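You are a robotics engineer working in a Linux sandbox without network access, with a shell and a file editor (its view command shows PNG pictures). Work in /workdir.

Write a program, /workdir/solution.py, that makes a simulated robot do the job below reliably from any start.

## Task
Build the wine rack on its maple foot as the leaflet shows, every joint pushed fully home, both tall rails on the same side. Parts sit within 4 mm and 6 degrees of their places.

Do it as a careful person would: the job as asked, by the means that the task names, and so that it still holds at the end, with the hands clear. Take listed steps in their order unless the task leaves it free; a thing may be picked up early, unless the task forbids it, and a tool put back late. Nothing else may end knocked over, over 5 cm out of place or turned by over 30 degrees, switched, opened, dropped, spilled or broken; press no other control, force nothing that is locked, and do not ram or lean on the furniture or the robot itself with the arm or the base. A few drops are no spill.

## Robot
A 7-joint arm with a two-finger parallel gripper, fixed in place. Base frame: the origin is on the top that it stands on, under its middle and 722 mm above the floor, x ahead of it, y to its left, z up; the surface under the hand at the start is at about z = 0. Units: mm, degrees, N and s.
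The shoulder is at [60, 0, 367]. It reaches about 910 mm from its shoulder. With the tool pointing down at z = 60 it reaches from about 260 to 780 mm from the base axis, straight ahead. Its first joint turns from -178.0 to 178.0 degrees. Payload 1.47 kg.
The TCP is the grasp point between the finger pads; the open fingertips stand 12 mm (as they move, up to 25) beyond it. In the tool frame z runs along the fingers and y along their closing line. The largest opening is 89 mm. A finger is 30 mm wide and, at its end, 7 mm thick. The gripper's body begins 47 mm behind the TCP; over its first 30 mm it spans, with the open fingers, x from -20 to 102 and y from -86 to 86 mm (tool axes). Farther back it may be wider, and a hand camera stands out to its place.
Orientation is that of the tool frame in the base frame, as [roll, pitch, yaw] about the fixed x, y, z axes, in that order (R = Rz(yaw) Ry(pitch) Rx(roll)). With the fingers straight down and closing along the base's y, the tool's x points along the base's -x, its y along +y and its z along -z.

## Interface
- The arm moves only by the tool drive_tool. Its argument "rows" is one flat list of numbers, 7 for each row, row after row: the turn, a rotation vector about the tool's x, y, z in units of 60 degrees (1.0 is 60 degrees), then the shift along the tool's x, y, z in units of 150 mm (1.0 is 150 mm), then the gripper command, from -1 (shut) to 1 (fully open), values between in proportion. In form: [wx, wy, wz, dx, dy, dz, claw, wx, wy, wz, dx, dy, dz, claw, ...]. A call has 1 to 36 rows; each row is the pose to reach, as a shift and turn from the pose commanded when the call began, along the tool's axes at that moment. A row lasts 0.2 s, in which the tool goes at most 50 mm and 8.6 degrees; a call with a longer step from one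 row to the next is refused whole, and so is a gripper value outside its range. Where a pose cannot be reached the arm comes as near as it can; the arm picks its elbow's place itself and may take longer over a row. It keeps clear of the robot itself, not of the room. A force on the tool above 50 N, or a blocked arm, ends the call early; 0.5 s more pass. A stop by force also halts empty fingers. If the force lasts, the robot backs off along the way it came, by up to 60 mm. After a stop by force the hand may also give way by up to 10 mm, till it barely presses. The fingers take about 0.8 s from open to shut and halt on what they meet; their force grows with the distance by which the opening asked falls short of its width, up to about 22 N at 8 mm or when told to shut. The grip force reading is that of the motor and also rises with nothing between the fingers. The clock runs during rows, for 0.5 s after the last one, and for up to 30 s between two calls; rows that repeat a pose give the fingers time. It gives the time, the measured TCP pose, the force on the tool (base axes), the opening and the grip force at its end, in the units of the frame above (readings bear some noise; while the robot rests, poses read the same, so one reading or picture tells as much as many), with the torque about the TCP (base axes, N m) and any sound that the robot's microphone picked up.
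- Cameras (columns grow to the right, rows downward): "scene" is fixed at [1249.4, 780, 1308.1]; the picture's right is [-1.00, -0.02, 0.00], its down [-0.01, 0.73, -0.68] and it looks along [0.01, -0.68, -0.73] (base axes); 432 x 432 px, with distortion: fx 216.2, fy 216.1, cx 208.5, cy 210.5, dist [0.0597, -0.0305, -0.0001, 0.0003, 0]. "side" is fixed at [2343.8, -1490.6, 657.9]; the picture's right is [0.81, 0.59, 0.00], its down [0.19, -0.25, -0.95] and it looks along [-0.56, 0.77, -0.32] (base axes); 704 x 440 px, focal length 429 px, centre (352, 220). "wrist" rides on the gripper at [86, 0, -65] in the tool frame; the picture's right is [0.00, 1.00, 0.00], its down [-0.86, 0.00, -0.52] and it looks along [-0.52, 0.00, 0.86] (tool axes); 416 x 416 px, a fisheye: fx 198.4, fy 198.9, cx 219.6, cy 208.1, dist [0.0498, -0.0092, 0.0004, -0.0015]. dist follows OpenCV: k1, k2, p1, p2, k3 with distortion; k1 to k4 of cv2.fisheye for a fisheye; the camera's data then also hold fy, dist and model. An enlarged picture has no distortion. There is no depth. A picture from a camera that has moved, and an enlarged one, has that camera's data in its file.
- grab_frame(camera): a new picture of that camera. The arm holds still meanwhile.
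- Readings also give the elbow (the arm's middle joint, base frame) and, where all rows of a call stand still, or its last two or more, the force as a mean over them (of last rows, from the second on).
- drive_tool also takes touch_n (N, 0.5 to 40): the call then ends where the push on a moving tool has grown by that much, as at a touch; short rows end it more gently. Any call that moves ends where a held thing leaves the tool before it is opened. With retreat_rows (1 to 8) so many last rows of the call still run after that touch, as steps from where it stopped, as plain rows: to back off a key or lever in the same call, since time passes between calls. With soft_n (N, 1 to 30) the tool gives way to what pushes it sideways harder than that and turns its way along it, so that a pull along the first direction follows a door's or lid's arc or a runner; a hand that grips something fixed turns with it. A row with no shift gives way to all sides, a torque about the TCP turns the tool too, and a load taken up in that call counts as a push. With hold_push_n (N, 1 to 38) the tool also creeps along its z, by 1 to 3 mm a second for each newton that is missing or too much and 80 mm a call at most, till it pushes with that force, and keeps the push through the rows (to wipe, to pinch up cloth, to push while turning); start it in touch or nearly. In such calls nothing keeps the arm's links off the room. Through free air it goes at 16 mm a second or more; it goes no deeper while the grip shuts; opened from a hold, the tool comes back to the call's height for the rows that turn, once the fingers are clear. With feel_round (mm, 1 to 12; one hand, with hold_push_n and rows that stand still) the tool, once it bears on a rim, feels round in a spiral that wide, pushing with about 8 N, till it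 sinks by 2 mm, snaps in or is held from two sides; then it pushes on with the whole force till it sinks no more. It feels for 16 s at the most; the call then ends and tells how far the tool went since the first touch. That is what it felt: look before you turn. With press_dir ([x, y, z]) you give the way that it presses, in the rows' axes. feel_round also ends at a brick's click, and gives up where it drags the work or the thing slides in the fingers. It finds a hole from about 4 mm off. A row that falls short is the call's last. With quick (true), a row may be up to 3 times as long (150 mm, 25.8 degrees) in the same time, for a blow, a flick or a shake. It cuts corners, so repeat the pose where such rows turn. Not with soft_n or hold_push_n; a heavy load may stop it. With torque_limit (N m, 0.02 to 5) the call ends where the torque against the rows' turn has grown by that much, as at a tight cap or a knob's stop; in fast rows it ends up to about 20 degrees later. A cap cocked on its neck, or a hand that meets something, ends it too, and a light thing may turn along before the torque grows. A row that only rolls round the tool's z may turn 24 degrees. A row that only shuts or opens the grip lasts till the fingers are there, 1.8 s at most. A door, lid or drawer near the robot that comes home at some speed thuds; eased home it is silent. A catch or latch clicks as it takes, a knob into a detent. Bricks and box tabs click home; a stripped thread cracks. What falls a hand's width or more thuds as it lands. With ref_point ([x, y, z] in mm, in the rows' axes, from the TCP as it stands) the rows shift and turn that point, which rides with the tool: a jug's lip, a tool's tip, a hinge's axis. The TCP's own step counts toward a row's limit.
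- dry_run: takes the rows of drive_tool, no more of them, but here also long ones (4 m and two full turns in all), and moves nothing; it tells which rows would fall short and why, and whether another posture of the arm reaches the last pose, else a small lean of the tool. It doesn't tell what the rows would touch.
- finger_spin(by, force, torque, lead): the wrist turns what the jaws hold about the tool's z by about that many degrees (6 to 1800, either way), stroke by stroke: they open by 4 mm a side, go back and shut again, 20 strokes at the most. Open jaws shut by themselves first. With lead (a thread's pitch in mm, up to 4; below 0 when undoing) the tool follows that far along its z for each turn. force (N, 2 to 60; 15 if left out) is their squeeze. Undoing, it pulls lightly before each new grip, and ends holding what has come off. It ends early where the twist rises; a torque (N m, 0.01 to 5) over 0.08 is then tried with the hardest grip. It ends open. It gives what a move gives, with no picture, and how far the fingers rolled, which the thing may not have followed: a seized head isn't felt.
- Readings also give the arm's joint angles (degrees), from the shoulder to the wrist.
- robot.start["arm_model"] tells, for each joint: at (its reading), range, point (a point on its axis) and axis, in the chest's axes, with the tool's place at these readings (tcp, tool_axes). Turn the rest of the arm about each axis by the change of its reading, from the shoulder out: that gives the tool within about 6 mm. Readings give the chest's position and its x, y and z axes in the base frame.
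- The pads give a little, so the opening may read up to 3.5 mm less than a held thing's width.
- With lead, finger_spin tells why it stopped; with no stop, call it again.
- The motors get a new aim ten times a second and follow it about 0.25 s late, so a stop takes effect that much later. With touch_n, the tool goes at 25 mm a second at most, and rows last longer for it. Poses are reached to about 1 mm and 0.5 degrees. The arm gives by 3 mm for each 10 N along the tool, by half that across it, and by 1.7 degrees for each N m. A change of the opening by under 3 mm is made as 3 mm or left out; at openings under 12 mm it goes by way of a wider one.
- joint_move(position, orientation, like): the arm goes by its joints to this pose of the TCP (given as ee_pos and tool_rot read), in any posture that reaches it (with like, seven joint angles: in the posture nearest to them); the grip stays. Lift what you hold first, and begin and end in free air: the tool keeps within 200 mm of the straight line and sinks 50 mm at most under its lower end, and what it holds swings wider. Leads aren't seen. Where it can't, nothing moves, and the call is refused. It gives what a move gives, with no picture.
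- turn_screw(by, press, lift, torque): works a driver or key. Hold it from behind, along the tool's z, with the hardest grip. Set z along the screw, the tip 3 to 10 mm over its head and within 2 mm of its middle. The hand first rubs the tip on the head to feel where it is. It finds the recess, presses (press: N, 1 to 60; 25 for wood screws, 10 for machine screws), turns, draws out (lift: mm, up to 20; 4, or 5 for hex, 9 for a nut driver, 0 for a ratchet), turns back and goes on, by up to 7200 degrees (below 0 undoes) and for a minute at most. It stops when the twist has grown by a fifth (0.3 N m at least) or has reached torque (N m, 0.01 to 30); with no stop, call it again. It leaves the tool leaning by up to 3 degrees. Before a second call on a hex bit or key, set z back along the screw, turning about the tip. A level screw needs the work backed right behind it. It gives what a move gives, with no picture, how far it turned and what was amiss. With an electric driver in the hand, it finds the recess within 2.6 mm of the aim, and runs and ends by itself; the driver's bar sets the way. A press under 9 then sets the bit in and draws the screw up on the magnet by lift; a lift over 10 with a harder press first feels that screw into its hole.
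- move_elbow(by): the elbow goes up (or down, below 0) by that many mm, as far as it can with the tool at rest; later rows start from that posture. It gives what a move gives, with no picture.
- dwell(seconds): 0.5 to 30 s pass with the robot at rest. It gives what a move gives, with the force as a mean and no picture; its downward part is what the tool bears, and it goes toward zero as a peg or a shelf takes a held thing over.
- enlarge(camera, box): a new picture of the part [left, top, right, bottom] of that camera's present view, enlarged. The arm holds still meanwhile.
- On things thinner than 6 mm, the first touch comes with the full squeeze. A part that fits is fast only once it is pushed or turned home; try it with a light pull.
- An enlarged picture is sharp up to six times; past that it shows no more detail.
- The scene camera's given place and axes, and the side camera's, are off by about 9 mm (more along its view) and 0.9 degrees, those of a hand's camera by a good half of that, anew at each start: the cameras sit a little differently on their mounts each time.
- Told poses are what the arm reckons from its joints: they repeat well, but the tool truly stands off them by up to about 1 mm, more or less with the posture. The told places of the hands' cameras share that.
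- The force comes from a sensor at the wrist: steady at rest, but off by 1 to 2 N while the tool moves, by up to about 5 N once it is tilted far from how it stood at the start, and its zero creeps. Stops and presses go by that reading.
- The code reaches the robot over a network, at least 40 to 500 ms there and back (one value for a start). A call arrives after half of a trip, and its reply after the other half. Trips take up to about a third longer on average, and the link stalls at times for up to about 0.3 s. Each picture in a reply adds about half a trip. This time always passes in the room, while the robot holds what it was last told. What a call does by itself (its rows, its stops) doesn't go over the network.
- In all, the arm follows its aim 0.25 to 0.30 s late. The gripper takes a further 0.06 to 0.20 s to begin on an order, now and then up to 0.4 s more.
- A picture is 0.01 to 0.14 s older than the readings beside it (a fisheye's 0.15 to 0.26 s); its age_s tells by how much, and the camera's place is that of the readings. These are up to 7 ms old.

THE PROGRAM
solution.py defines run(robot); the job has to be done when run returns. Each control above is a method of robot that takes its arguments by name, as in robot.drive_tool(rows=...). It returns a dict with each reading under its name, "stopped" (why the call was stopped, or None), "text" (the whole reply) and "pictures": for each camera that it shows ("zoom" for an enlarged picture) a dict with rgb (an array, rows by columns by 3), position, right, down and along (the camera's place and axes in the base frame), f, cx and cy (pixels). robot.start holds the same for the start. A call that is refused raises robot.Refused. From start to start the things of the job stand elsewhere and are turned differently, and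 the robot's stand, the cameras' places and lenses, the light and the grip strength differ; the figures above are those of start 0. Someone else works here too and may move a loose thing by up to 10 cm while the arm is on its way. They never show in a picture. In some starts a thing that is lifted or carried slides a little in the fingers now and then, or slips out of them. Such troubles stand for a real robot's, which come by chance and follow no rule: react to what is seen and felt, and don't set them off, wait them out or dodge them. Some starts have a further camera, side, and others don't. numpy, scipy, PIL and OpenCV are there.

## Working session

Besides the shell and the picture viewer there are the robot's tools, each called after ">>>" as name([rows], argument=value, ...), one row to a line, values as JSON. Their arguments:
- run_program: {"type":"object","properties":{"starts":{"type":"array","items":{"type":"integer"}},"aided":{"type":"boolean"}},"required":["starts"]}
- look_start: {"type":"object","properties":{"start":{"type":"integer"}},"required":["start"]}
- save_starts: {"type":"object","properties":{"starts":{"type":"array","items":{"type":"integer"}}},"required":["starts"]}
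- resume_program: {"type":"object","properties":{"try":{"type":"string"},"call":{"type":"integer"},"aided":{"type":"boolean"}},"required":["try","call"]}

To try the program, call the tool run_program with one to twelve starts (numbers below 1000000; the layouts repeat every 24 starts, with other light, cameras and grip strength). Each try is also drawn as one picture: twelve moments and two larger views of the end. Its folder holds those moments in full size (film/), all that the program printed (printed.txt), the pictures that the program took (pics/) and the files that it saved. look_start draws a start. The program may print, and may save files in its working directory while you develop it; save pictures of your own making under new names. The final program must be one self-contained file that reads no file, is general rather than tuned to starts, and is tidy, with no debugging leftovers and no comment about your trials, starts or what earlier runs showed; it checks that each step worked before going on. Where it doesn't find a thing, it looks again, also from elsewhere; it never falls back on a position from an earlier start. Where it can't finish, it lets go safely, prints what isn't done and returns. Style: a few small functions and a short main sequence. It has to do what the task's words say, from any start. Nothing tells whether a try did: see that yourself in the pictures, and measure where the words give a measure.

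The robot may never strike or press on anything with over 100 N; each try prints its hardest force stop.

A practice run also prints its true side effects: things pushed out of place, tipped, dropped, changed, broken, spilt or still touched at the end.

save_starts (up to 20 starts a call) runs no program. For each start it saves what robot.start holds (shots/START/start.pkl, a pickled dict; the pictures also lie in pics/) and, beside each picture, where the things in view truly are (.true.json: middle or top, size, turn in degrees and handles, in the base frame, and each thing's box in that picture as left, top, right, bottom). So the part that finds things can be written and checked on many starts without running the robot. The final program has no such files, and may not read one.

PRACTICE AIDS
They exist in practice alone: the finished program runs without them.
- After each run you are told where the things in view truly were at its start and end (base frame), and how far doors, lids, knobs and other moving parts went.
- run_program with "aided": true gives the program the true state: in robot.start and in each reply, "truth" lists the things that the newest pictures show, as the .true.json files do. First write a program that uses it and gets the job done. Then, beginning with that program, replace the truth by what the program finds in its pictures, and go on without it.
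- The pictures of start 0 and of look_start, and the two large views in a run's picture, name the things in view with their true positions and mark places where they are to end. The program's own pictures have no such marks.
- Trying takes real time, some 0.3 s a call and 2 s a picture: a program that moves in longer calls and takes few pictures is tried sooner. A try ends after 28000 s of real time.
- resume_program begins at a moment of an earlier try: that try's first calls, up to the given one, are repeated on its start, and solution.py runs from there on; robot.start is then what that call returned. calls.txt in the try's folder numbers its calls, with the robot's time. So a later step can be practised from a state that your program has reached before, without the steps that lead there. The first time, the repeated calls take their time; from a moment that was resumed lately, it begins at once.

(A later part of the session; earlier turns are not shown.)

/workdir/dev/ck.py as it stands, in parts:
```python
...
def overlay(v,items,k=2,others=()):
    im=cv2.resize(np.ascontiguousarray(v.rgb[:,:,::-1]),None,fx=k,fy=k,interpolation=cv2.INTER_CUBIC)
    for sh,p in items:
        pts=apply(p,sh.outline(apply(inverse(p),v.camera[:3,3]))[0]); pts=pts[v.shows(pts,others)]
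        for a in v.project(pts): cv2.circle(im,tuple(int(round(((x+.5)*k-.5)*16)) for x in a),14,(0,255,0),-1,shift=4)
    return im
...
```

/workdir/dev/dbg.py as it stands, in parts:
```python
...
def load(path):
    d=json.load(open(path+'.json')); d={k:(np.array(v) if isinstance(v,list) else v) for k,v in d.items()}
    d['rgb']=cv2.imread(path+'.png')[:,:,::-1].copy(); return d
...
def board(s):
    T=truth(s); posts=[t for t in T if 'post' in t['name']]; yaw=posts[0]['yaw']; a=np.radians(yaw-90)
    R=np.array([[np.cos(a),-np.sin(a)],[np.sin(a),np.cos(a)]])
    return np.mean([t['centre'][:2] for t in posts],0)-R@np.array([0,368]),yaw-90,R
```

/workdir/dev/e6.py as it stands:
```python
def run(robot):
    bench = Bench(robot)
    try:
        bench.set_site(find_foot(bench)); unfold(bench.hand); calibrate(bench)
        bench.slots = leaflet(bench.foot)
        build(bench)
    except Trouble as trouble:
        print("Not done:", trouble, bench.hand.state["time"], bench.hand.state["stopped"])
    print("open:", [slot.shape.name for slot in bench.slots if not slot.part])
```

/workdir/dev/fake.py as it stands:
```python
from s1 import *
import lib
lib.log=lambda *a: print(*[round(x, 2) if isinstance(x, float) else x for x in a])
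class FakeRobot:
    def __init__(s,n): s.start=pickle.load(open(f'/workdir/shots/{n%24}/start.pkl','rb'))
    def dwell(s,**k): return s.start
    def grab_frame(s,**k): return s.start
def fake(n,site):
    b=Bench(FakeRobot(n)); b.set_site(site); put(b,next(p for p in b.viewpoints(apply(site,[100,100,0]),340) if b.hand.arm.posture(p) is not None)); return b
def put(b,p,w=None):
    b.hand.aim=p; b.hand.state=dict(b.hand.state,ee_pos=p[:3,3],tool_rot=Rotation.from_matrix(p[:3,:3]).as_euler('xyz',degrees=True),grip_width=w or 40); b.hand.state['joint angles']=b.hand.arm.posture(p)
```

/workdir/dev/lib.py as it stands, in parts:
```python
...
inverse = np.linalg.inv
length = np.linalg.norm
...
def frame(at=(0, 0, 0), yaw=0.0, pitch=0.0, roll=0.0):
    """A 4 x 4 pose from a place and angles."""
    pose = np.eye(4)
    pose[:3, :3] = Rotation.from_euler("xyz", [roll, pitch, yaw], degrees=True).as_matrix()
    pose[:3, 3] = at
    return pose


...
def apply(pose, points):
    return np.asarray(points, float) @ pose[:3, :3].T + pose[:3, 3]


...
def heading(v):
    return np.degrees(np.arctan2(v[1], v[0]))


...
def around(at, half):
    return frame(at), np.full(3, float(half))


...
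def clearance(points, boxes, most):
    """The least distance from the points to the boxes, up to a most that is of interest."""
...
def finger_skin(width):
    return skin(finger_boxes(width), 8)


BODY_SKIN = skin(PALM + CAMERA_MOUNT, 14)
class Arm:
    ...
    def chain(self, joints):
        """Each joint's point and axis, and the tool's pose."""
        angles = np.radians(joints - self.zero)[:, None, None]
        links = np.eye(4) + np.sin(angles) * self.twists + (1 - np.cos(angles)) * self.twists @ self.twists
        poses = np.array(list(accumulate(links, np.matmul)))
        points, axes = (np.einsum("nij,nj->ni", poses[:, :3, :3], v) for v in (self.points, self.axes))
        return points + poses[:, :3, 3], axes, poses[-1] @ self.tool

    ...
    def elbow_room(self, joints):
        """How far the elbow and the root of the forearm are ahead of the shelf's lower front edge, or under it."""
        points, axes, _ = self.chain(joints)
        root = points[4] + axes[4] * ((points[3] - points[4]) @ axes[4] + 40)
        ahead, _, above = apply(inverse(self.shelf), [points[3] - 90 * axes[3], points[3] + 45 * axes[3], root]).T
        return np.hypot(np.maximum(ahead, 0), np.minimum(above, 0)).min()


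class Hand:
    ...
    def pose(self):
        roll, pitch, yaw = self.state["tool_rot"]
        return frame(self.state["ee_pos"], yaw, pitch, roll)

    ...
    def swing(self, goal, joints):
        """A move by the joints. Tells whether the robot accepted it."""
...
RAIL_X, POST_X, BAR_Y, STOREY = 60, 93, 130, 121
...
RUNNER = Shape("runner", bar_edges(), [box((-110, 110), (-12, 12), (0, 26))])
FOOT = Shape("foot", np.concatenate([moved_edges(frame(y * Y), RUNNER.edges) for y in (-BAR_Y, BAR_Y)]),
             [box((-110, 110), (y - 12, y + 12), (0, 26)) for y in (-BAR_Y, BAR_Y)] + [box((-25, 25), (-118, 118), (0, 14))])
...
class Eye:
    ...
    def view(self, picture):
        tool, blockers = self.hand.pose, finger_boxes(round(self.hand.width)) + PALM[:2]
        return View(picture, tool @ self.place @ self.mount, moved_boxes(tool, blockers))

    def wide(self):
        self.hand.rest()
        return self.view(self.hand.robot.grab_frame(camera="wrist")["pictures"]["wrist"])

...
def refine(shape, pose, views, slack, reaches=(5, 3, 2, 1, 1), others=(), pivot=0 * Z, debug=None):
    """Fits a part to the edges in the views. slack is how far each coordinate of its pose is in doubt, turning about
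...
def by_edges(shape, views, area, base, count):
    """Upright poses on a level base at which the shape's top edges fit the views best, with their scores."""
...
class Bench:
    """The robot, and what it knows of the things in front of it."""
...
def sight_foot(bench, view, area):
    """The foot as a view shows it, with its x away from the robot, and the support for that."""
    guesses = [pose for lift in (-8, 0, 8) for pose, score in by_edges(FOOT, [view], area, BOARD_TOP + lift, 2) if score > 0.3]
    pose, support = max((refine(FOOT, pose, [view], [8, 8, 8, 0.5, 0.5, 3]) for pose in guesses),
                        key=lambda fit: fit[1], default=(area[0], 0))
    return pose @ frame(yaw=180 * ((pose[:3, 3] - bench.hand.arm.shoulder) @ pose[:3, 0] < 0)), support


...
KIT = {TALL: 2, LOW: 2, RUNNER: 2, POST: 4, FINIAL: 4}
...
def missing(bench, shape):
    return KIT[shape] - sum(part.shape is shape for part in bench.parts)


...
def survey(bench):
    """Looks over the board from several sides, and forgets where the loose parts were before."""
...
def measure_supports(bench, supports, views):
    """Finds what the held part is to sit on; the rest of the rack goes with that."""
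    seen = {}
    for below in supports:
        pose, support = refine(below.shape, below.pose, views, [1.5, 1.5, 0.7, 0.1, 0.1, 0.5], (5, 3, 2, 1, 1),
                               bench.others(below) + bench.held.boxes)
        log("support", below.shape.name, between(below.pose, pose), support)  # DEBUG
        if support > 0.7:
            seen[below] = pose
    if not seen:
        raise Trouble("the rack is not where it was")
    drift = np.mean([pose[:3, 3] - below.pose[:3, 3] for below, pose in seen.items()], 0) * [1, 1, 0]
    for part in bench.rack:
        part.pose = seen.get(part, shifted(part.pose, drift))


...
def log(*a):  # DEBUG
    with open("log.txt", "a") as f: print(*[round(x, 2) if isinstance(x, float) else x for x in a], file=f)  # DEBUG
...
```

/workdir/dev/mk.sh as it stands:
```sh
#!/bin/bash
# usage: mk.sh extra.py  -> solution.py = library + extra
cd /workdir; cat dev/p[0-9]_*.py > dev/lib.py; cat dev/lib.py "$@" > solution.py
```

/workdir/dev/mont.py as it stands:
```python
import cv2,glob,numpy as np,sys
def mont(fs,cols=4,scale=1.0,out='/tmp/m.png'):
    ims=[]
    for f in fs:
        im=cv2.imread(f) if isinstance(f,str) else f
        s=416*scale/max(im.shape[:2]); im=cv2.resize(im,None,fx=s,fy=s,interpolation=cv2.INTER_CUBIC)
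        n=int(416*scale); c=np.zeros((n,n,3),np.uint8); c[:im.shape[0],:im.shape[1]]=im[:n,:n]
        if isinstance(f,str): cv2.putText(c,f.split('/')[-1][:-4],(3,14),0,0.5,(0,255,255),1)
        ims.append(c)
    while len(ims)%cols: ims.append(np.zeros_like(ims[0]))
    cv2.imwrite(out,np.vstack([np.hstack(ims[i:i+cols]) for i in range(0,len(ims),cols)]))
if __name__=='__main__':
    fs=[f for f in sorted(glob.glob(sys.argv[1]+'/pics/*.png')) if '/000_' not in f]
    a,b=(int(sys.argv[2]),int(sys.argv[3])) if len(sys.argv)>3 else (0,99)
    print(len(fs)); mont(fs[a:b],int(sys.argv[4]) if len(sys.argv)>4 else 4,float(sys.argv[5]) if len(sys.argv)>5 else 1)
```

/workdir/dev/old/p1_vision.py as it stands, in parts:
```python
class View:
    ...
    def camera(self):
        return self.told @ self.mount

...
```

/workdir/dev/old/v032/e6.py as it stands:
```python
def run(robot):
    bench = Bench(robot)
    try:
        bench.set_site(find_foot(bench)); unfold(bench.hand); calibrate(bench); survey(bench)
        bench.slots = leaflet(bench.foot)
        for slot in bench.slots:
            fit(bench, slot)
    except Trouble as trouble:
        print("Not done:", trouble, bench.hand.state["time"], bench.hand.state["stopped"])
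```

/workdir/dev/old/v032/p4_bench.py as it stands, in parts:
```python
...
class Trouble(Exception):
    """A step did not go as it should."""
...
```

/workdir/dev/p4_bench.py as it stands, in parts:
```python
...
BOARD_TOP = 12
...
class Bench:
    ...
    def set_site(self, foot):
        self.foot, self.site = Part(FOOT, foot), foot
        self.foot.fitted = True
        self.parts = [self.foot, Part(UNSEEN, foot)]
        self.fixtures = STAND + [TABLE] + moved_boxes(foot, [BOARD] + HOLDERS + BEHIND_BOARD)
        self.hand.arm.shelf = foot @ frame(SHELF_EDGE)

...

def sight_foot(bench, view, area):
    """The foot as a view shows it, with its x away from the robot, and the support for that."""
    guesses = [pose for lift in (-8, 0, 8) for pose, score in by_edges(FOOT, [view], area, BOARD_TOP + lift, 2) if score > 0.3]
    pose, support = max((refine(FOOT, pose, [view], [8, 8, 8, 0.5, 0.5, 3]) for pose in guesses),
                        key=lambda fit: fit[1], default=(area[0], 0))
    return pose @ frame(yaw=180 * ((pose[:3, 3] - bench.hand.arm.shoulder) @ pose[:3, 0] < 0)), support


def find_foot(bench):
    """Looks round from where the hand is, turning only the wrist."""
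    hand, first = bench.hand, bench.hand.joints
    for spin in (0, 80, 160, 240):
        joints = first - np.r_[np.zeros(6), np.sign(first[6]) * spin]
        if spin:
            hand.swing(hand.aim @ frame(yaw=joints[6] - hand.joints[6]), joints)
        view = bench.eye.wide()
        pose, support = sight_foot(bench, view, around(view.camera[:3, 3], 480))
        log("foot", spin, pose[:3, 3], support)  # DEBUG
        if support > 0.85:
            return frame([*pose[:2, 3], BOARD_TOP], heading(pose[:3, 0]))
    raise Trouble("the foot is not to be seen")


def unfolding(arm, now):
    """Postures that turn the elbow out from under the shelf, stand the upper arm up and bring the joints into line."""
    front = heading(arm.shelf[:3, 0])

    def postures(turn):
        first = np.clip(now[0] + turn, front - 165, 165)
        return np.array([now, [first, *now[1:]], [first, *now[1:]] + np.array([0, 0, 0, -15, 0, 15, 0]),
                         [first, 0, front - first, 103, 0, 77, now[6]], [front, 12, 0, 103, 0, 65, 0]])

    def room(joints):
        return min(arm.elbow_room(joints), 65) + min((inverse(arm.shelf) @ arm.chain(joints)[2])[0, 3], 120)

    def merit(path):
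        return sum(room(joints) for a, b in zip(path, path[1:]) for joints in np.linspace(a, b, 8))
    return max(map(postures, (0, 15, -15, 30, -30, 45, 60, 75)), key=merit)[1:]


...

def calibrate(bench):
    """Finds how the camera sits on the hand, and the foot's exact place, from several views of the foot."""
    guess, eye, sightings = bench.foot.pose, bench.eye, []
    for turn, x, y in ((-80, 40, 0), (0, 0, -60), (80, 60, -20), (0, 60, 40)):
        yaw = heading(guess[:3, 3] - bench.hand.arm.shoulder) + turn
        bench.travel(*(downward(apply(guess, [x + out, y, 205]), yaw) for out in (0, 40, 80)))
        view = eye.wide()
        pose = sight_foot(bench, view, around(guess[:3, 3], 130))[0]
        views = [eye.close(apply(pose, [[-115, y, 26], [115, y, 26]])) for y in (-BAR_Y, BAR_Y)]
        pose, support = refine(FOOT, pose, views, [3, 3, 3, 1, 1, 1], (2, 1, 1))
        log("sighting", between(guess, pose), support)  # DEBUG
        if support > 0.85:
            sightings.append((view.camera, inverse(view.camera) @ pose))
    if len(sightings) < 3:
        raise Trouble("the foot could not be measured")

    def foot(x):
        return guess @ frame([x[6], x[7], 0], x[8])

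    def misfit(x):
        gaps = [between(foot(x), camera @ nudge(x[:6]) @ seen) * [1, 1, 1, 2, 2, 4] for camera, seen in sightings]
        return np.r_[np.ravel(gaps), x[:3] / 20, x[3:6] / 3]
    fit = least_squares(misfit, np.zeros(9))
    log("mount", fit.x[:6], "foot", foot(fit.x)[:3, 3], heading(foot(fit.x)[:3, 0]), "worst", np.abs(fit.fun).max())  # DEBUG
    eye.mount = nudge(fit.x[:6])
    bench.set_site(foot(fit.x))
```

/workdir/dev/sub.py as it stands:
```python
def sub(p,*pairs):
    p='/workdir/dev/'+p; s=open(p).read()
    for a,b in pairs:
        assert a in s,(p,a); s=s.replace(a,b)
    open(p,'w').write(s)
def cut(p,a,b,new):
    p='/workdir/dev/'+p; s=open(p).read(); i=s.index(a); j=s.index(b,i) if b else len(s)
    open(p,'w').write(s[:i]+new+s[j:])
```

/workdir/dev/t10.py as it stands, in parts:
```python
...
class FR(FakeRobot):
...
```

```bash
cd /workdir/dev; export OMP_NUM_THREADS=1 OPENBLAS_NUM_THREADS=1; cat dbg.py | head -40; python - <<'E'
import json,os,glob
for s in sorted(map(int,os.listdir('/workdir/shots'))):
    th={}
    for f in glob.glob(f'/workdir/shots/{s}/pics/*.true.json'):
        t=json.load(open(f)); t=t if isinstance(t,list) else t.get('things',t)
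        for x in t:
            if 'foot' in x['name'] or 'wine rack leaflet' in x['name']: th[x['name'][-4:]]=(x['centre'],x['yaw'])
    if s%24 in (7,1,14,22): print(s,s%24,th)
E
```

```text
import json,glob,cv2,numpy as np
def load(path):
    d=json.load(open(path+'.json')); d={k:(np.array(v) if isinstance(v,list) else v) for k,v in d.items()}
    d['rgb']=cv2.imread(path+'.png')[:,:,::-1].copy(); return d
def pics(run): return [f[:-4] for f in sorted(glob.glob(f'/workdir/runs/{run}*/pics/*.png'))]
def show(d,apply,k=2,cols=3,out='/tmp/m.png'):
    from mont import mont
    ims=[];i=0
    for v,p,q,n,sc,found,*_ in d['matches']:
        im=cv2.resize(np.ascontiguousarray(v.rgb[:,:,::-1]),None,fx=k,fy=k,interpolation=cv2.INTER_CUBIC)
        uv=v.project(apply(d['pose'],p))
        for a,b in zip(uv,q):
            c=(0,255,0) if d['good'][i] else (0,0,255); i+=1
            cv2.circle(im,tuple(int(round(((x+.5)*k-.5)*16)) for x in a),16,c,-1,shift=4)
        ims.append(im)
    mont(ims,min(cols,len(ims)),k*0.7,out)
def truth(s):
    seen={}
    for f in glob.glob(f'/workdir/shots/{s%24}/pics/*.true.json'):
        for t in json.load(open(f))['things']: seen[(t['name'],tuple(t['centre']))]=t
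    return list(seen.values())
def board(s):
    T=truth(s); posts=[t for t in T if 'post' in t['name']]; yaw=posts[0]['yaw']; a=np.radians(yaw-90)
    R=np.array([[np.cos(a),-np.sin(a)],[np.sin(a),np.cos(a)]])
    return np.mean([t['centre'][:2] for t in posts],0)-R@np.array([0,368]),yaw-90,R
1 1 {'foot': ([520.0, -32.0, 25.0], 135.0)}
7 7 {}
14 14 {'foot': ([345.0, -390.0, 25.0], 90.0)}
22 22 {'flet': ([82.0, -488.0, 133.0], 86.0), 'foot': ([345.0, -390.0, 25.0], 90.0)}
25 1 {'flet': ([324.0, -303.0, 133.0], 129.0), 'foot': ([520.0, -32.0, 25.0], 135.0)}
31 7 {'flet': ([278.0, -240.0, 133.0], 133.0), 'foot': ([520.0, -32.0, 25.0], 135.0)}
38 14 {'foot': ([345.0, -390.0, 25.0], 90.0)}
46 22 {'flet': ([82.0, -488.0, 133.0], 86.0), 'foot': ([345.0, -390.0, 25.0], 90.0)}
49 1 {'flet': ([324.0, -303.0, 133.0], 129.0), 'foot': ([520.0, -32.0, 25.0], 135.0)}
55 7 {'flet': ([278.0, -240.0, 133.0], 133.0), 'foot': ([520.0, -32.0, 25.0], 135.0)}
62 14 {'foot': ([345.0, -390.0, 25.0], 90.0)}
70 22 {'foot': ([345.0, -390.0, 25.0], 90.0)}
73 1 {'foot': ([520.0, -32.0, 25.0], 135.0)}
79 7 {'flet': ([278.0, -240.0, 133.0], 133.0), 'foot': ([520.0, -32.0, 25.0], 135.0)}
86 14 {'flet': ([27.0, -431.0, 133.0], 82.0), 'foot': ([345.0, -390.0, 25.0], 90.0)}
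```

```bash
cd /workdir/dev; export OMP_NUM_THREADS=1 OPENBLAS_NUM_THREADS=1; cat > t12.py <<'E'
from t10 import *
from ck import overlay
ims=[]
for s in (55,22,26,46):
    b=Bench(FR(s)); view=b.eye.wide(); pose,sup=sight_foot(b,view,around(view.camera[:3,3],480)); view.rgb=b.hand.robot.start['pictures']['wrist']['rgb']
    print(s,pose[:3,3],heading(pose[:3,0]),sup)
    ims.append(overlay(view,[(FOOT,pose)],1.25))
cv2.imwrite('/tmp/m.png',np.vstack([np.hstack(ims[:2]),np.hstack(ims[2:])]))
E
python t12.py
```

```text
55 [313.22 209.96   7.02] 44.99870103297264 0.9883268482490273
22 [ 335.76 -392.64   11.67] 0.15868887102165602 0.7920792079207921
26 [ 376.35 -268.43   13.87] -0.26195302233379997 0.6846153846153846
46 [ 345.58 -387.61   21.85] -0.10816807544474447 0.943502824858757
```

View /tmp/m.png

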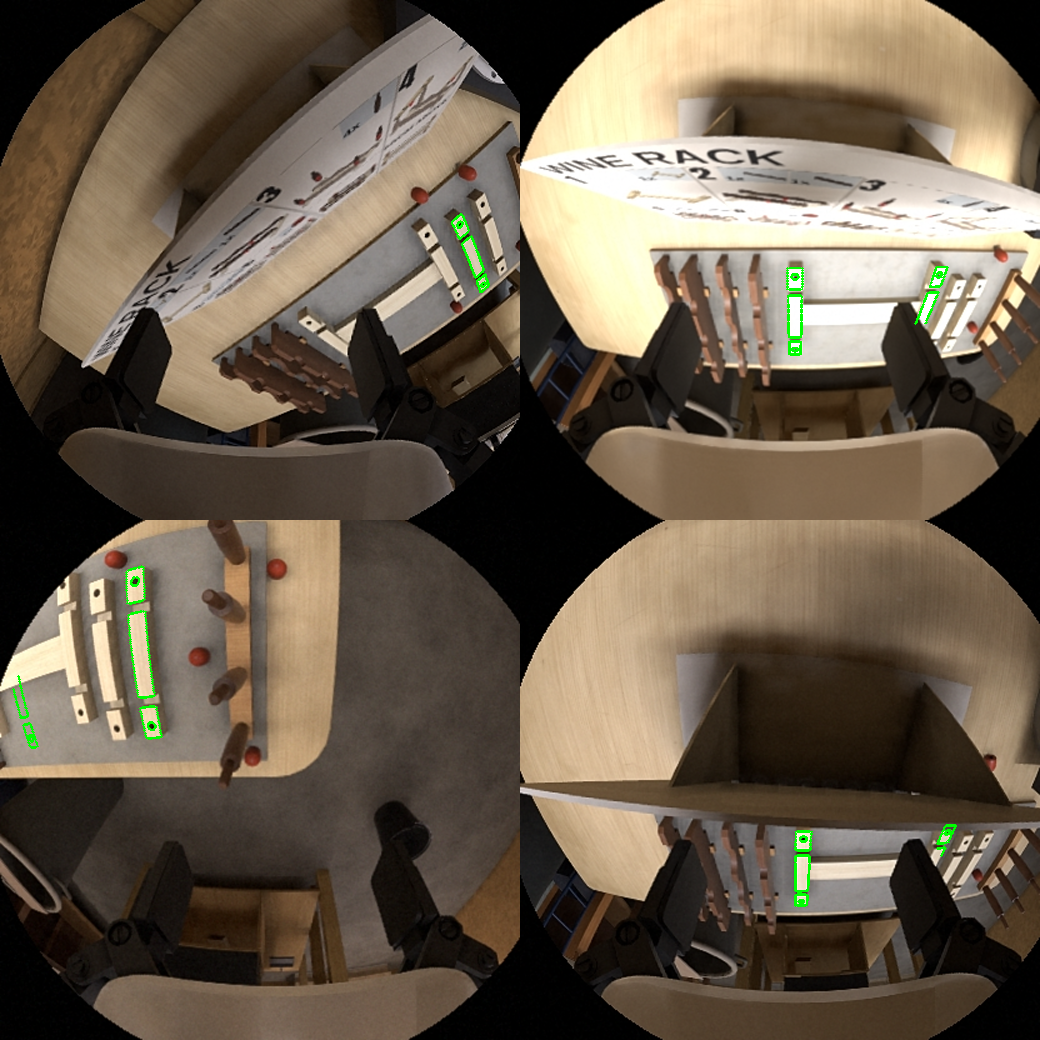

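```bash
cd /workdir/dev; export OMP_NUM_THREADS=1 OPENBLAS_NUM_THREADS=1; python - <<'E'
import dbg,numpy as np,json,glob,os
L={}
for s in sorted(map(int,os.listdir('/workdir/shots'))):
    for f in glob.glob(f'/workdir/shots/{s}/pics/*.true.json'):
        for t in json.load(open(f))['things']:
            if t['name']=='wine rack leaflet': L[s%24]=t
for s,t in sorted(L.items()):
    c,yaw,R=dbg.board(s); f=c+R@[-30,0]
    print(s,((np.array(t['centre'][:2])-f)@R).round(),t['centre'][2],round(t['yaw']-yaw-90),t['size'])
print(t)
json.dump(L,open('/workdir/dev/leaflets.json','w'))
E
```

```text
0 [-307.  -25.] 133.0 17 [420.0, 193.0, 265.0]
1 [-330.  -53.] 133.0 -6 [420.0, 193.0, 265.0]
3 [-306.   27.] 133.0 1 [420.0, 193.0, 265.0]
4 [-341.   43.] 133.0 -12 [420.0, 193.0, 265.0]
5 [-306. -122.] 133.0 -17 [420.0, 193.0, 265.0]
6 [-321.   15.] 133.0 -18 [420.0, 193.0, 265.0]
7 [-318.   24.] 133.0 -2 [420.0, 193.0, 265.0]
8 [-328.  -85.] 133.0 0 [420.0, 193.0, 265.0]
9 [-255.  -63.] 133.0 1 [420.0, 193.0, 265.0]
11 [-324. -114.] 133.0 -15 [420.0, 193.0, 265.0]
12 [-256.  -62.] 133.0 1 [420.0, 193.0, 265.0]
13 [-290.  -56.] 133.0 7 [420.0, 193.0, 265.0]
14 [-318.  -41.] 133.0 -8 [420.0, 193.0, 265.0]
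15 [-323.  -65.] 133.0 2 [420.0, 193.0, 265.0]
16 [-331.   12.] 133.0 -13 [420.0, 193.0, 265.0]
17 [-329.  -15.] 133.0 -11 [420.0, 193.0, 265.0]
18 [-277.  -66.] 133.0 -4 [420.0, 193.0, 265.0]
19 [-273. -118.] 133.0 8 [420.0, 193.0, 265.0]
20 [-320.   40.] 133.0 -13 [420.0, 193.0, 265.0]
22 [-263.  -98.] 133.0 -4 [420.0, 193.0, 265.0]
23 [-288.  -49.] 133.0 -4 [420.0, 193.0, 265.0]
{'name': 'wine rack leaflet', 'centre': [57.0, -389.0, 133.0], 'size': [420.0, 193.0, 265.0], 'yaw': 86.0, 'tilt': 0, 'foot_top_z': [0.0, 265.0], 'box': [1, 142, 80, 214]}
```

```bash
cd /workdir/dev; export OMP_NUM_THREADS=1 OPENBLAS_NUM_THREADS=1
python - <<'E'
from sub import *
cut('p4_bench.py','def unfolding(arm, now):','def calibrate','''def unfolding(bench):
    """Postures that swing and turn the elbow out from under the shelf, stand the upper arm up and line up the joints."""
    arm, now, front = bench.hand.arm, bench.hand.joints, heading(bench.site[:3, 0])
    points, axes, tool = arm.chain(now)
    idle = np.linalg.svd(np.c_[np.cross(axes, tool[:3, 3] - points), axes].T)[2][-1]

    def postures(swing, lift, turn):
        swung, bend = now + swing * idle, np.array([0, 0, 0, -1, 0, 1, 0])
        turned = np.r_[np.clip(swung[0] + turn, front - 165, 165), swung[1:]]
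        return np.array([now, swung + lift * bend, turned + lift * bend, turned + 15 * bend,
                         [turned[0], 0, front - turned[0], 103, 0, 77, now[6]], [front, 12, 0, 103, 0, 65, 0]])

    def danger(joints):
        tool = arm.chain(joints)[2]
        rooms = (arm.elbow_room(joints), (inverse(arm.shelf) @ tool)[0, 3] / 2 + 20, tool[2, 3] - 235)
        return np.exp(-np.array(rooms) / 10).sum()

    def cost(path):
        return sum(danger(joints) for a, b in zip(path, path[1:]) for joints in np.linspace(a, b, 6)) + np.abs(np.diff(path, axis=0)).sum() / 2e4
    return min((postures(*way) for way in product((0, 25, -25), (0, 6), (0, 15, -15, 30, -30, 45, 60, 75))), key=cost)[1:]


def unfold(bench):
    hand = bench.hand
    for joints in unfolding(bench):
        if np.abs(joints - hand.joints).max() > 1 and not hand.swing(hand.arm.chain(joints)[2], joints):
            raise Trouble("the arm cannot unfold")
        log("unfold", joints, hand.joints, hand.arm.elbow_room(joints), hand.arm.elbow_room(hand.joints))  # DEBUG


''')
sub('e6.py',('unfold(bench.hand)','unfold(bench)'))
E
./mk.sh dev/e6.py; cat > t13.py <<'E'
from t10 import *
import json
L=json.load(open('leaflets.json'))
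def one(s):
    c,yaw,R=dbg.board(s%24); site=frame([*(c+R@[-30,0]),12],yaw); b=Bench(FR(s))
    b.set_site(site); a=b.hand.arm
    now=b.hand.joints; p=unfolding(b)
    path=[j for x,y in zip([now,*p],p) for j in np.linspace(x,y,12)]
    er=min(a.elbow_room(j) for j in path); ah=min((inverse(a.shelf)@a.chain(j)[2])[0,3] for j in path)
    t=L.get(str(s%24)); hcs=[200]
    if t:
        F=frame([*t['centre'][:2],0],t['yaw']-90); plate=[(F@frame([48,0,132],pitch=-20),np.array([6,210,141]))]
        hcs=[clearance(apply(a.chain(j)[2],np.r_[BODY_SKIN,finger_skin(89)]),plate,200) for j in path]
    hc=min(hcs); zm=min(a.chain(j)[2][2,3] for j in path)
    t0=apply(inverse(a.shelf),b.hand.pose[:3,3])
    bad=er<min(a.elbow_room(now)-1,50) or ah<min(t0[0]-3,100) or hc<20 or zm<255
    return (s,bad,f"{s} {yaw} {now.round()} first {(p[0]-now)[:4].round()} turn {(p[1]-p[0])[0]:.0f} elbow {a.elbow_room(now):.0f}>{er:.0f} ahead {t0[0]:.0f}>{ah:.0f} z {t0[2]+700:.0f}>{zm:.0f} hand {hcs[0]:.0f}>{hc:.0f}",a.elbow_room(now),np.abs(p[0]-now)[2]>1)
if __name__=='__main__':
    from multiprocessing import Pool
    with Pool(2) as P: r=P.map(one,sorted(map(int,os.listdir('/workdir/shots'))))
    for x in r:
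        if x[1] or x[0] in (0,25,49,55,79,17): print(x[2])
    print(sum(x[4] for x in r),[x[0] for x in r if x[4]])
E
time python t13.py
```

```text
0 0.0 [-141.  -25.   45.  130.   18.   69.   75.] first [-16.  -7.  13.  -7.] turn 30 elbow 62>62 ahead 54>54 z 349>321 hand 70>70
17 0.0 [-118.  -16.   38.  135.   12.   58.   93.] first [-17.  -4.  16.  -6.] turn 0 elbow 27>27 ahead 136>136 z 298>298 hand 87>87
25 45.0 [-72. -30.  28. 135.  14.  72. 128.] first [-17.  -4.  13.  -6.] turn 0 elbow 39>39 ahead 75>74 z 364>321 hand 86>86
46 0.0 [-63.  17. -30. 108.  10.  58.  83.] first [ 16.   3. -17.  -6.] turn 60 elbow 53>51 ahead 46>46 z 268>268 hand 0>0
49 45.0 [-82. -22.  42. 138.  17.  60. 129.] first [-16.  -5.  14.  -7.] turn 0 elbow 30>30 ahead 87>87 z 298>298 hand 34>34
55 45.0 [-84. -25.  33. 142.  16.  60. 119.] first [-16.  -4.  15.  -6.] turn 15 elbow 36>36 ahead 14>14 z 297>297 hand 22>22
79 45.0 [-87. -27.  43. 147.  22.  55. 120.] first [-15.  -6.  14.  -7.] turn 15 elbow 47>47 ahead 51>51 z 263>264 hand 0>0
56 [0, 2, 3, 6, 7, 8, 12, 14, 16, 17, 20, 21, 22, 24, 25, 28, 32, 34, 35, 36, 38, 40, 41, 42, 43, 44, 45, 46, 47, 48, 49, 50, 52, 53, 55, 57, 61, 62, 64, 65, 66, 67, 69, 71, 72, 73, 74, 76, 77, 79, 81, 83, 85, 86, 1000, 1001]
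real	0m9.925s
user	0m18.505s
sys	0m0.155s
```

```bash
cd /workdir/dev; export OMP_NUM_THREADS=1 OPENBLAS_NUM_THREADS=1
python - <<'E'
from sub import *
cut('p4_bench.py','def sight_foot','def find_foot','''def sight_foot(bench, view, area):
    """The foot as a view shows it, with its x away from the robot, and the support for the less certain of its bars."""
    def support(pose):
        return min(refine(RUNNER, pose @ frame(y * Y), [view], np.zeros(6), (1,))[1] for y in (-BAR_Y, BAR_Y))
    guesses = [pose for lift in (-8, 0, 8) for pose, score in by_edges(FOOT, [view], area, BOARD_TOP + lift, 3) if score > 0.3]
    pose = max((refine(FOOT, pose, [view], [8, 8, 8, 0.5, 0.5, 3])[0] for pose in guesses), key=support, default=area[0])
    return pose @ frame(yaw=180 * ((pose[:3, 3] - bench.hand.arm.shoulder) @ pose[:3, 0] < 0)), support(pose)


''')
sub('p4_bench.py',("        if support > 0.85:\n            return frame","        if support > 0.7:\n            return frame"))
E
./mk.sh dev/e6.py; cat > t12.py <<'E'
from t10 import *
def one(s):
    c,yaw,R=dbg.board(s%24); site=frame([*(c+R@[-30,0]),12],yaw); b=Bench(FR(s))
    view=b.eye.wide(); pose,sup=sight_foot(b,view,around(view.camera[:3,3],480))
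    return s,round(sup,2),round(length((pose-site)[:2,3]))
from multiprocessing import Pool
with Pool(2) as P: r=P.map(one,sorted(map(int,os.listdir('/workdir/shots'))))
print([x for x in r if x[1]<0.85 or x[2]>14])
E
cat > e10.py <<'E'
def run(robot):
    bench = Bench(robot)
    try:
        bench.set_site(find_foot(bench)); unfold(bench); calibrate(bench); survey(bench)
        print({s.name: missing(bench, s) for s in KIT if missing(bench, s)})
    except Trouble as trouble:
        print("Not done:", trouble, bench.hand.state["time"], bench.hand.state["stopped"])
E
./mk.sh dev/e10.py; time python t12.py
```

```text
[(4, 0.47, 269), (15, 0.82, 8), (18, 0.35, 369), (22, 0.74, 13), (26, 0.18, 380), (37, 0.23, 78), (46, 0.81, 2), (55, 0.65, 9)]
real	4m34.714s
user	7m57.791s
sys	0m20.893s
```

>>> run_program(starts=[0,17,25,46,55,79,43,26])

```text
start 0: the program ran to its end; ended at 79 s after 48 calls; force stops 0; side effects: none; picture: runs/040_start0/film.png
truly, at the start (base frame, mm): tall notched rail middle [375.0, -585.0, 45.0], turned 180.0 degrees; low scalloped rail middle [375.0, -641.0, 35.0], turned 180.0 degrees; notched maple runner middle [346.0, -203.0, 25.0], turned -91.0 degrees; tall notched rail middle [375.0, -697.0, 45.0], turned 180.0 degrees; low scalloped rail middle [375.0, -753.0, 35.0], turned 180.0 degrees; notched maple runner middle [375.0, -143.0, 25.0], turned 90.0 degrees; turned walnut post middle [480.0, -22.0, 89.0], turned 90.0 degrees; red finial middle [249.0, -63.0, 27.0], turned 15.0 degrees; turned walnut post middle [410.0, -22.0, 89.0], turned 90.0 degrees; red finial middle [526.0, -158.0, 27.0], turned -174.0 degrees; turned walnut post middle [340.0, -22.0, 89.0], turned 90.0 degrees; turned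 walnut post middle [270.0, -22.0, 89.0], turned 90.0 degrees; red finial middle [156.0, -116.0, 12.0], turned 25.0 degrees; wine rack leaflet middle [38.0, -415.0, 133.0], turned 107.0 degrees; maple rack foot middle [345.0, -390.0, 25.0], turned 90.0 degrees
truly, at the end (base frame, mm): tall notched rail middle [375.0, -585.0, 45.0], turned 180.0 degrees; low scalloped rail middle [375.0, -641.0, 35.0], turned 180.0 degrees; notched maple runner middle [346.0, -203.0, 25.0], turned -91.0 degrees; tall notched rail middle [375.0, -697.0, 45.0], turned 180.0 degrees; low scalloped rail middle [375.0, -753.0, 35.0], turned 180.0 degrees; notched maple runner middle [375.0, -143.0, 25.0], turned 90.0 degrees; turned walnut post middle [480.0, -22.0, 89.0], turned 90.0 degrees; red finial middle [249.0, -63.0, 27.0], turned 15.0 degrees; turned walnut post middle [410.0, -22.0, 89.0], turned 90.0 degrees; turned walnut post middle [340.0, -22.0, 89.0], turned 90.0 degrees; red finial middle [455.0, -85.0, 27.0], turned 143.0 degrees; turned walnut post middle [270.0, -22.0, 89.0], turned 90.0 degrees; red finial middle [156.0, -116.0, 12.0], turned 25.0 degrees; maple rack foot middle [345.0, -390.0, 25.0], turned 90.0 degrees; wine rack parts board middle [375.0, -390.0, 15.0], turned 90.0 degrees
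{}

start 17: the program ran to its end; ended at 67 s after 48 calls; force stops 0; side effects: none; picture: runs/040_start17/film.png
truly, at the start (base frame, mm): tall notched rail middle [375.0, -585.0, 45.0], turned 180.0 degrees; low scalloped rail middle [375.0, -641.0, 35.0], turned 180.0 degrees; notched maple runner middle [375.0, -200.0, 25.0], turned 90.0 degrees; tall notched rail middle [375.0, -697.0, 45.0], turned 180.0 degrees; low scalloped rail middle [375.0, -753.0, 35.0], turned 180.0 degrees; notched maple runner middle [375.0, -143.0, 25.0], turned 90.0 degrees; turned walnut post middle [480.0, -22.0, 89.0], turned 90.0 degrees; red finial middle [513.0, -205.0, 27.0], turned 108.0 degrees; turned walnut post middle [410.0, -22.0, 89.0], turned 90.0 degrees; red finial middle [502.0, -405.0, 27.0], turned 131.0 degrees; turned walnut post middle [340.0, -22.0, 89.0], turned 90.0 degrees; red finial middle [427.0, 34.0, 12.0], turned 169.0 degrees; turned walnut post middle [270.0, -22.0, 89.0], turned 90.0 degrees; red finial middle [237.0, -115.0, 27.0], turned 72.0 degrees; wine rack leaflet middle [16.0, -405.0, 133.0], turned 79.0 degrees; maple rack foot middle [345.0, -390.0, 25.0], turned 90.0 degrees
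truly, at the end (base frame, mm): tall notched rail middle [375.0, -585.0, 45.0], turned 180.0 degrees; low scalloped rail middle [375.0, -641.0, 35.0], turned 180.0 degrees; notched maple runner middle [375.0, -200.0, 25.0], turned 90.0 degrees; tall notched rail middle [375.0, -697.0, 45.0], turned 180.0 degrees; low scalloped rail middle [375.0, -753.0, 35.0], turned 180.0 degrees; notched maple runner middle [375.0, -143.0, 25.0], turned 90.0 degrees; turned walnut post middle [480.0, -22.0, 89.0], turned 90.0 degrees; red finial middle [513.0, -205.0, 27.0], turned 108.0 degrees; turned walnut post middle [410.0, -22.0, 89.0], turned 90.0 degrees; red finial middle [502.0, -405.0, 27.0], turned 131.0 degrees; turned walnut post middle [340.0, -22.0, 89.0], turned 90.0 degrees; red finial middle [427.0, 34.0, 12.0], turned 169.0 degrees; turned walnut post middle [270.0, -22.0, 89.0], turned 90.0 degrees; red finial middle [237.0, -115.0, 27.0], turned 72.0 degrees; maple rack foot middle [345.0, -390.0, 25.0], turned 90.0 degrees; wine rack parts board middle [375.0, -390.0, 15.0], turned 90.0 degrees
{}

start 25: the program ran to its end; ended at 77 s after 48 calls; force stops 0; side effects: none; picture: runs/040_start25/film.png
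truly, at the start (base frame, mm): tall notched rail middle [679.0, -148.0, 45.0], turned -135.0 degrees; low scalloped rail middle [755.0, -185.0, 35.0], turned -135.0 degrees; notched maple runner middle [587.0, 158.0, 25.0], turned -143.0 degrees; tall notched rail middle [758.0, -228.0, 45.0], turned -135.0 degrees; low scalloped rail middle [798.0, -267.0, 35.0], turned -135.0 degrees; notched maple runner middle [365.0, 99.0, 25.0], turned 125.0 degrees; turned walnut post middle [355.0, 324.0, 89.0], turned 135.0 degrees; red finial middle [440.0, 287.0, 27.0], turned 121.0 degrees; turned walnut post middle [305.0, 274.0, 89.0], turned 135.0 degrees; red finial middle [247.0, 153.0, 27.0], turned 56.0 degrees; turned walnut post middle [256.0, 225.0, 89.0], turned 135.0 degrees; red finial middle [301.0, 180.0, 27.0], turned 135.0 degrees; turned walnut post middle [206.0, 175.0, 89.0], turned 135.0 degrees; red finial middle [274.0, 105.0, 27.0], turned 53.0 degrees; wine rack leaflet middle [324.0, -303.0, 133.0], turned 129.0 degrees; maple rack foot middle [520.0, -32.0, 25.0], turned 135.0 degrees
truly, at the end (base frame, mm): tall notched rail middle [679.0, -148.0, 45.0], turned -135.0 degrees; low scalloped rail middle [755.0, -185.0, 35.0], turned -135.0 degrees; notched maple runner middle [587.0, 158.0, 25.0], turned -143.0 degrees; tall notched rail middle [758.0, -228.0, 45.0], turned -135.0 degrees; low scalloped rail middle [798.0, -267.0, 35.0], turned -135.0 degrees; notched maple runner middle [365.0, 99.0, 25.0], turned 125.0 degrees; turned walnut post middle [355.0, 324.0, 89.0], turned 135.0 degrees; red finial middle [440.0, 287.0, 27.0], turned 121.0 degrees; turned walnut post middle [305.0, 274.0, 89.0], turned 135.0 degrees; red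 finial middle [247.0, 153.0, 27.0], turned 56.0 degrees; turned walnut post middle [256.0, 225.0, 89.0], turned 135.0 degrees; red finial middle [301.0, 180.0, 27.0], turned 135.0 degrees; turned walnut post middle [206.0, 175.0, 89.0], turned 135.0 degrees; red finial middle [274.0, 105.0, 27.0], turned 53.0 degrees; maple rack foot middle [520.0, -32.0, 25.0], turned 135.0 degrees; wine rack parts board middle [541.0, -11.0, 15.0], turned 135.0 degrees
{}

start 46: the program ran to its end; ended at 69 s after 48 calls; force stops 0; side effects: none; picture: runs/040_start46/film.png
truly, at the start (base frame, mm): tall notched rail middle [375.0, -585.0, 45.0], turned 180.0 degrees; low scalloped rail middle [375.0, -641.0, 35.0], turned 180.0 degrees; notched maple runner middle [375.0, -200.0, 25.0], turned 90.0 degrees; tall notched rail middle [375.0, -697.0, 45.0], turned 180.0 degrees; low scalloped rail middle [375.0, -753.0, 35.0], turned 180.0 degrees; notched maple runner middle [375.0, -143.0, 25.0], turned 90.0 degrees; turned walnut post middle [480.0, -22.0, 89.0], turned 90.0 degrees; turned walnut post middle [410.0, -22.0, 89.0], turned 90.0 degrees; red finial middle [126.0, -198.0, 12.0], turned 105.0 degrees; turned walnut post middle [340.0, -22.0, 89.0], turned 90.0 degrees; red finial middle [506.0, -245.0, 27.0], turned 87.0 degrees; turned walnut post middle [270.0, -22.0, 89.0], turned 90.0 degrees; red finial middle [421.0, -82.0, 27.0], turned -22.0 degrees; wine rack leaflet middle [82.0, -488.0, 133.0], turned 86.0 degrees; maple rack foot middle [345.0, -390.0, 25.0], turned 90.0 degrees; wine rack parts board middle [375.0, -390.0, 15.0], turned 90.0 degrees
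truly, at the end (base frame, mm): tall notched rail middle [375.0, -585.0, 45.0], turned 180.0 degrees; low scalloped rail middle [375.0, -641.0, 35.0], turned 180.0 degrees; notched maple runner middle [375.0, -200.0, 25.0], turned 90.0 degrees; tall notched rail middle [375.0, -697.0, 45.0], turned 180.0 degrees; low scalloped rail middle [375.0, -753.0, 35.0], turned 180.0 degrees; notched maple runner middle [375.0, -143.0, 25.0], turned 90.0 degrees; turned walnut post middle [480.0, -22.0, 89.0], turned 90.0 degrees; red finial middle [216.0, -102.0, 27.0], turned 173.0 degrees; turned walnut post middle [410.0, -22.0, 89.0], turned 90.0 degrees; red finial middle [126.0, -198.0, 12.0], turned 105.0 degrees; turned walnut post middle [340.0, -22.0, 89.0], turned 90.0 degrees; red finial middle [506.0, -245.0, 27.0], turned 87.0 degrees; turned walnut post middle [270.0, -22.0, 89.0], turned 90.0 degrees; red finial middle [421.0, -82.0, 27.0], turned -22.0 degrees; maple rack foot middle [345.0, -390.0, 25.0], turned 90.0 degrees; wine rack parts board middle [375.0, -390.0, 15.0], turned 90.0 degrees
{}

start 55: the program ran to its end; ended at 76 s after 51 calls; force stops 0; side effects: none; picture: runs/040_start55/film.png
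truly, at the start (base frame, mm): tall notched rail middle [679.0, -148.0, 45.0], turned -135.0 degrees; low scalloped rail middle [718.0, -188.0, 35.0], turned -135.0 degrees; notched maple runner middle [406.0, 124.0, 25.0], turned 135.0 degrees; tall notched rail middle [758.0, -228.0, 45.0], turned -135.0 degrees; low scalloped rail middle [798.0, -267.0, 35.0], turned -135.0 degrees; notched maple runner middle [366.0, 164.0, 25.0], turned 135.0 degrees; turned walnut post middle [355.0, 324.0, 89.0], turned 135.0 degrees; red finial middle [541.0, 154.0, 27.0], turned -122.0 degrees; turned walnut post middle [305.0, 274.0, 89.0], turned 135.0 degrees; red finial middle [305.0, -20.0, 15.0], turned 134.0 degrees; turned walnut post middle [256.0, 225.0, 89.0], turned 135.0 degrees; red finial middle [385.0, 292.0, 27.0], turned -176.0 degrees; turned walnut post middle [206.0, 175.0, 89.0], turned 135.0 degrees; red finial middle [255.0, 58.0, 27.0], turned -164.0 degrees; wine rack leaflet middle [278.0, -240.0, 133.0], turned 133.0 degrees; maple rack foot middle [520.0, -32.0, 25.0], turned 135.0 degrees
truly, at the end (base frame, mm): tall notched rail middle [679.0, -148.0, 45.0], turned -135.0 degrees; low scalloped rail middle [718.0, -188.0, 35.0], turned -135.0 degrees; notched maple runner middle [406.0, 124.0, 25.0], turned 135.0 degrees; tall notched rail middle [758.0, -228.0, 45.0], turned -135.0 degrees; low scalloped rail middle [798.0, -267.0, 35.0], turned -135.0 degrees; notched maple runner middle [366.0, 164.0, 25.0], turned 135.0 degrees; turned walnut post middle [355.0, 324.0, 89.0], turned 135.0 degrees; red finial middle [541.0, 154.0, 27.0], turned -122.0 degrees; turned walnut post middle [305.0, 274.0, 89.0], turned 135.0 degrees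; red finial middle [305.0, -20.0, 15.0], turned 134.0 degrees; turned walnut post middle [256.0, 225.0, 89.0], turned 135.0 degrees; red finial middle [385.0, 292.0, 27.0], turned -176.0 degrees; turned walnut post middle [206.0, 175.0, 89.0], turned 135.0 degrees; red finial middle [255.0, 58.0, 27.0], turned -164.0 degrees; maple rack foot middle [520.0, -32.0, 25.0], turned 135.0 degrees; wine rack parts board middle [541.0, -11.0, 15.0], turned 135.0 degrees
{}

start 79: the program ran to its end; ended at 71 s after 48 calls; force stops 0; side effects: none; picture: runs/040_start79/film.png
truly, at the start (base frame, mm): tall notched rail middle [679.0, -148.0, 45.0], turned -135.0 degrees; low scalloped rail middle [718.0, -188.0, 35.0], turned -135.0 degrees; notched maple runner middle [406.0, 124.0, 25.0], turned 135.0 degrees; tall notched rail middle [758.0, -228.0, 45.0], turned -135.0 degrees; low scalloped rail middle [798.0, -267.0, 35.0], turned -135.0 degrees; notched maple runner middle [366.0, 164.0, 25.0], turned 135.0 degrees; turned walnut post middle [355.0, 324.0, 89.0], turned 135.0 degrees; red finial middle [541.0, 154.0, 27.0], turned -122.0 degrees; turned walnut post middle [305.0, 274.0, 89.0], turned 135.0 degrees; red finial middle [305.0, -20.0, 15.0], turned 134.0 degrees; turned walnut post middle [256.0, 225.0, 89.0], turned 135.0 degrees; red finial middle [385.0, 292.0, 27.0], turned -176.0 degrees; turned walnut post middle [206.0, 175.0, 89.0], turned 135.0 degrees; red finial middle [255.0, 58.0, 27.0], turned -164.0 degrees; wine rack leaflet middle [278.0, -240.0, 133.0], turned 133.0 degrees; maple rack foot middle [520.0, -32.0, 25.0], turned 135.0 degrees
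truly, at the end (base frame, mm): tall notched rail middle [679.0, -148.0, 45.0], turned -135.0 degrees; low scalloped rail middle [718.0, -188.0, 35.0], turned -135.0 degrees; notched maple runner middle [406.0, 124.0, 25.0], turned 135.0 degrees; tall notched rail middle [758.0, -228.0, 45.0], turned -135.0 degrees; low scalloped rail middle [798.0, -267.0, 35.0], turned -135.0 degrees; notched maple runner middle [366.0, 164.0, 25.0], turned 135.0 degrees; turned walnut post middle [355.0, 324.0, 89.0], turned 135.0 degrees; red finial middle [541.0, 154.0, 27.0], turned -122.0 degrees; turned walnut post middle [305.0, 274.0, 89.0], turned 135.0 degrees; red finial middle [305.0, -20.0, 15.0], turned 134.0 degrees; turned walnut post middle [256.0, 225.0, 89.0], turned 135.0 degrees; red finial middle [385.0, 292.0, 27.0], turned -176.0 degrees; turned walnut post middle [206.0, 175.0, 89.0], turned 135.0 degrees; red finial middle [255.0, 58.0, 27.0], turned -164.0 degrees; wine rack parts board middle [541.0, -11.0, 15.0], turned 135.0 degrees; maple rack foot middle [520.0, -32.0, 25.0], turned 135.0 degrees
{}

start 43: the program ran to its end; ended at 85 s after 48 calls; force stops 0; side effects: none; picture: runs/040_start43/film.png
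truly, at the start (base frame, mm): tall notched rail middle [375.0, -535.0, 45.0], turned 180.0 degrees; low scalloped rail middle [375.0, -591.0, 35.0], turned 180.0 degrees; notched maple runner middle [375.0, -150.0, 25.0], turned 90.0 degrees; tall notched rail middle [375.0, -647.0, 45.0], turned 180.0 degrees; low scalloped rail middle [375.0, -703.0, 35.0], turned 180.0 degrees; notched maple runner middle [554.0, -146.0, 13.0], turned 178.0 degrees; turned walnut post middle [480.0, 28.0, 89.0], turned 90.0 degrees; red finial middle [510.0, -323.0, 27.0], turned -134.0 degrees; turned walnut post middle [410.0, 28.0, 89.0], turned 90.0 degrees; red finial middle [266.0, -86.0, 27.0], turned 87.0 degrees; turned walnut post middle [340.0, 28.0, 89.0], turned 90.0 degrees; red finial middle [450.0, -64.0, 27.0], turned 40.0 degrees; turned walnut post middle [270.0, 28.0, 89.0], turned 90.0 degrees; red finial middle [459.0, -114.0, 27.0], turned 180.0 degrees; maple rack foot middle [345.0, -340.0, 25.0], turned 90.0 degrees; wine rack parts board middle [375.0, -340.0, 15.0], turned 90.0 degrees
truly, at the end (base frame, mm): tall notched rail middle [375.0, -535.0, 45.0], turned 180.0 degrees; low scalloped rail middle [375.0, -591.0, 35.0], turned 180.0 degrees; notched maple runner middle [375.0, -150.0, 25.0], turned 90.0 degrees; tall notched rail middle [375.0, -647.0, 45.0], turned 180.0 degrees; low scalloped rail middle [375.0, -703.0, 35.0], turned 180.0 degrees; notched maple runner middle [554.0, -146.0, 13.0], turned 178.0 degrees; turned walnut post middle [480.0, 28.0, 89.0], turned 90.0 degrees; red finial middle [510.0, -323.0, 27.0], turned -134.0 degrees; turned walnut post middle [410.0, 28.0, 89.0], turned 90.0 degrees; red finial middle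 [266.0, -86.0, 27.0], turned 87.0 degrees; turned walnut post middle [340.0, 28.0, 89.0], turned 90.0 degrees; red finial middle [450.0, -64.0, 27.0], turned 40.0 degrees; turned walnut post middle [270.0, 28.0, 89.0], turned 90.0 degrees; red finial middle [459.0, -114.0, 27.0], turned 180.0 degrees; wine rack parts board middle [375.0, -340.0, 15.0], turned 90.0 degrees; maple rack foot middle [345.0, -340.0, 25.0], turned 90.0 degrees
{}

start 26: the program ran to its end; ended at 106 s after 54 calls; force stops 0; side effects: none; picture: runs/040_start26/film.png
truly, at the start (base frame, mm): tall notched rail middle [375.0, -585.0, 45.0], turned 180.0 degrees; low scalloped rail middle [375.0, -641.0, 35.0], turned 180.0 degrees; notched maple runner middle [375.0, -200.0, 25.0], turned 90.0 degrees; tall notched rail middle [375.0, -697.0, 45.0], turned 180.0 degrees; low scalloped rail middle [375.0, -753.0, 35.0], turned 180.0 degrees; notched maple runner middle [375.0, -143.0, 25.0], turned 90.0 degrees; turned walnut post middle [480.0, -22.0, 89.0], turned 90.0 degrees; red finial middle [522.0, -10.0, 27.0], turned -174.0 degrees; turned walnut post middle [410.0, -22.0, 89.0], turned 90.0 degrees; red finial middle [239.0, -179.0, 27.0], turned 2.0 degrees; turned walnut post middle [340.0, -22.0, 89.0], turned 90.0 degrees; red finial middle [386.0, -71.0, 27.0], turned 140.0 degrees; turned walnut post middle [270.0, -22.0, 89.0], turned 90.0 degrees; red finial middle [281.0, 22.0, 15.0], turned -147.0 degrees
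truly, at the end (base frame, mm): tall notched rail middle [375.0, -585.0, 45.0], turned 180.0 degrees; low scalloped rail middle [375.0, -641.0, 35.0], turned 180.0 degrees; notched maple runner middle [375.0, -200.0, 25.0], turned 90.0 degrees; tall notched rail middle [375.0, -697.0, 45.0], turned 180.0 degrees; low scalloped rail middle [375.0, -753.0, 35.0], turned 180.0 degrees; notched maple runner middle [375.0, -143.0, 25.0], turned 90.0 degrees; turned walnut post middle [480.0, -22.0, 89.0], turned 90.0 degrees; red finial middle [522.0, -10.0, 27.0], turned -174.0 degrees; turned walnut post middle [410.0, -22.0, 89.0], turned 90.0 degrees; red finial middle [239.0, -179.0, 27.0], turned 2.0 degrees; turned walnut post middle [340.0, -22.0, 89.0], turned 90.0 degrees; red finial middle [386.0, -71.0, 27.0], turned 140.0 degrees; turned walnut post middle [270.0, -22.0, 89.0], turned 90.0 degrees; red finial middle [281.0, 22.0, 15.0], turned -147.0 degrees; maple rack foot middle [345.0, -390.0, 25.0], turned 90.0 degrees; wine rack parts board middle [375.0, -390.0, 15.0], turned 90.0 degrees
{}
```

```bash
cd /workdir/dev; ./mk.sh dev/e6.py; grep -h "REFUSED\|^posture" ../runs/040_*/log.txt | cut -c1-200 | head
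```

```text
posture [-127.23    0.    127.11  103.      0.     77.     74.7 ] [-109.5    0.8  109.8  103.2   -0.8   77.    75.1] 106.87
posture [-135.08    0.    134.62  103.      0.     77.     93.2 ] [-122.     0.1  121.6  103.    -0.1   77.    93.4] 106.5
posture [-89.01   0.   134.13 103.     0.    77.   128.5 ] [-76.9   0.1 122.1 102.9  -0.1  77.  128.3] 89.91
posture [-137.22    0.    137.71  103.      0.     77.    120.2 ] [-123.    -0.6  123.3  102.6    0.3   77.4  120. ] 105.68
```

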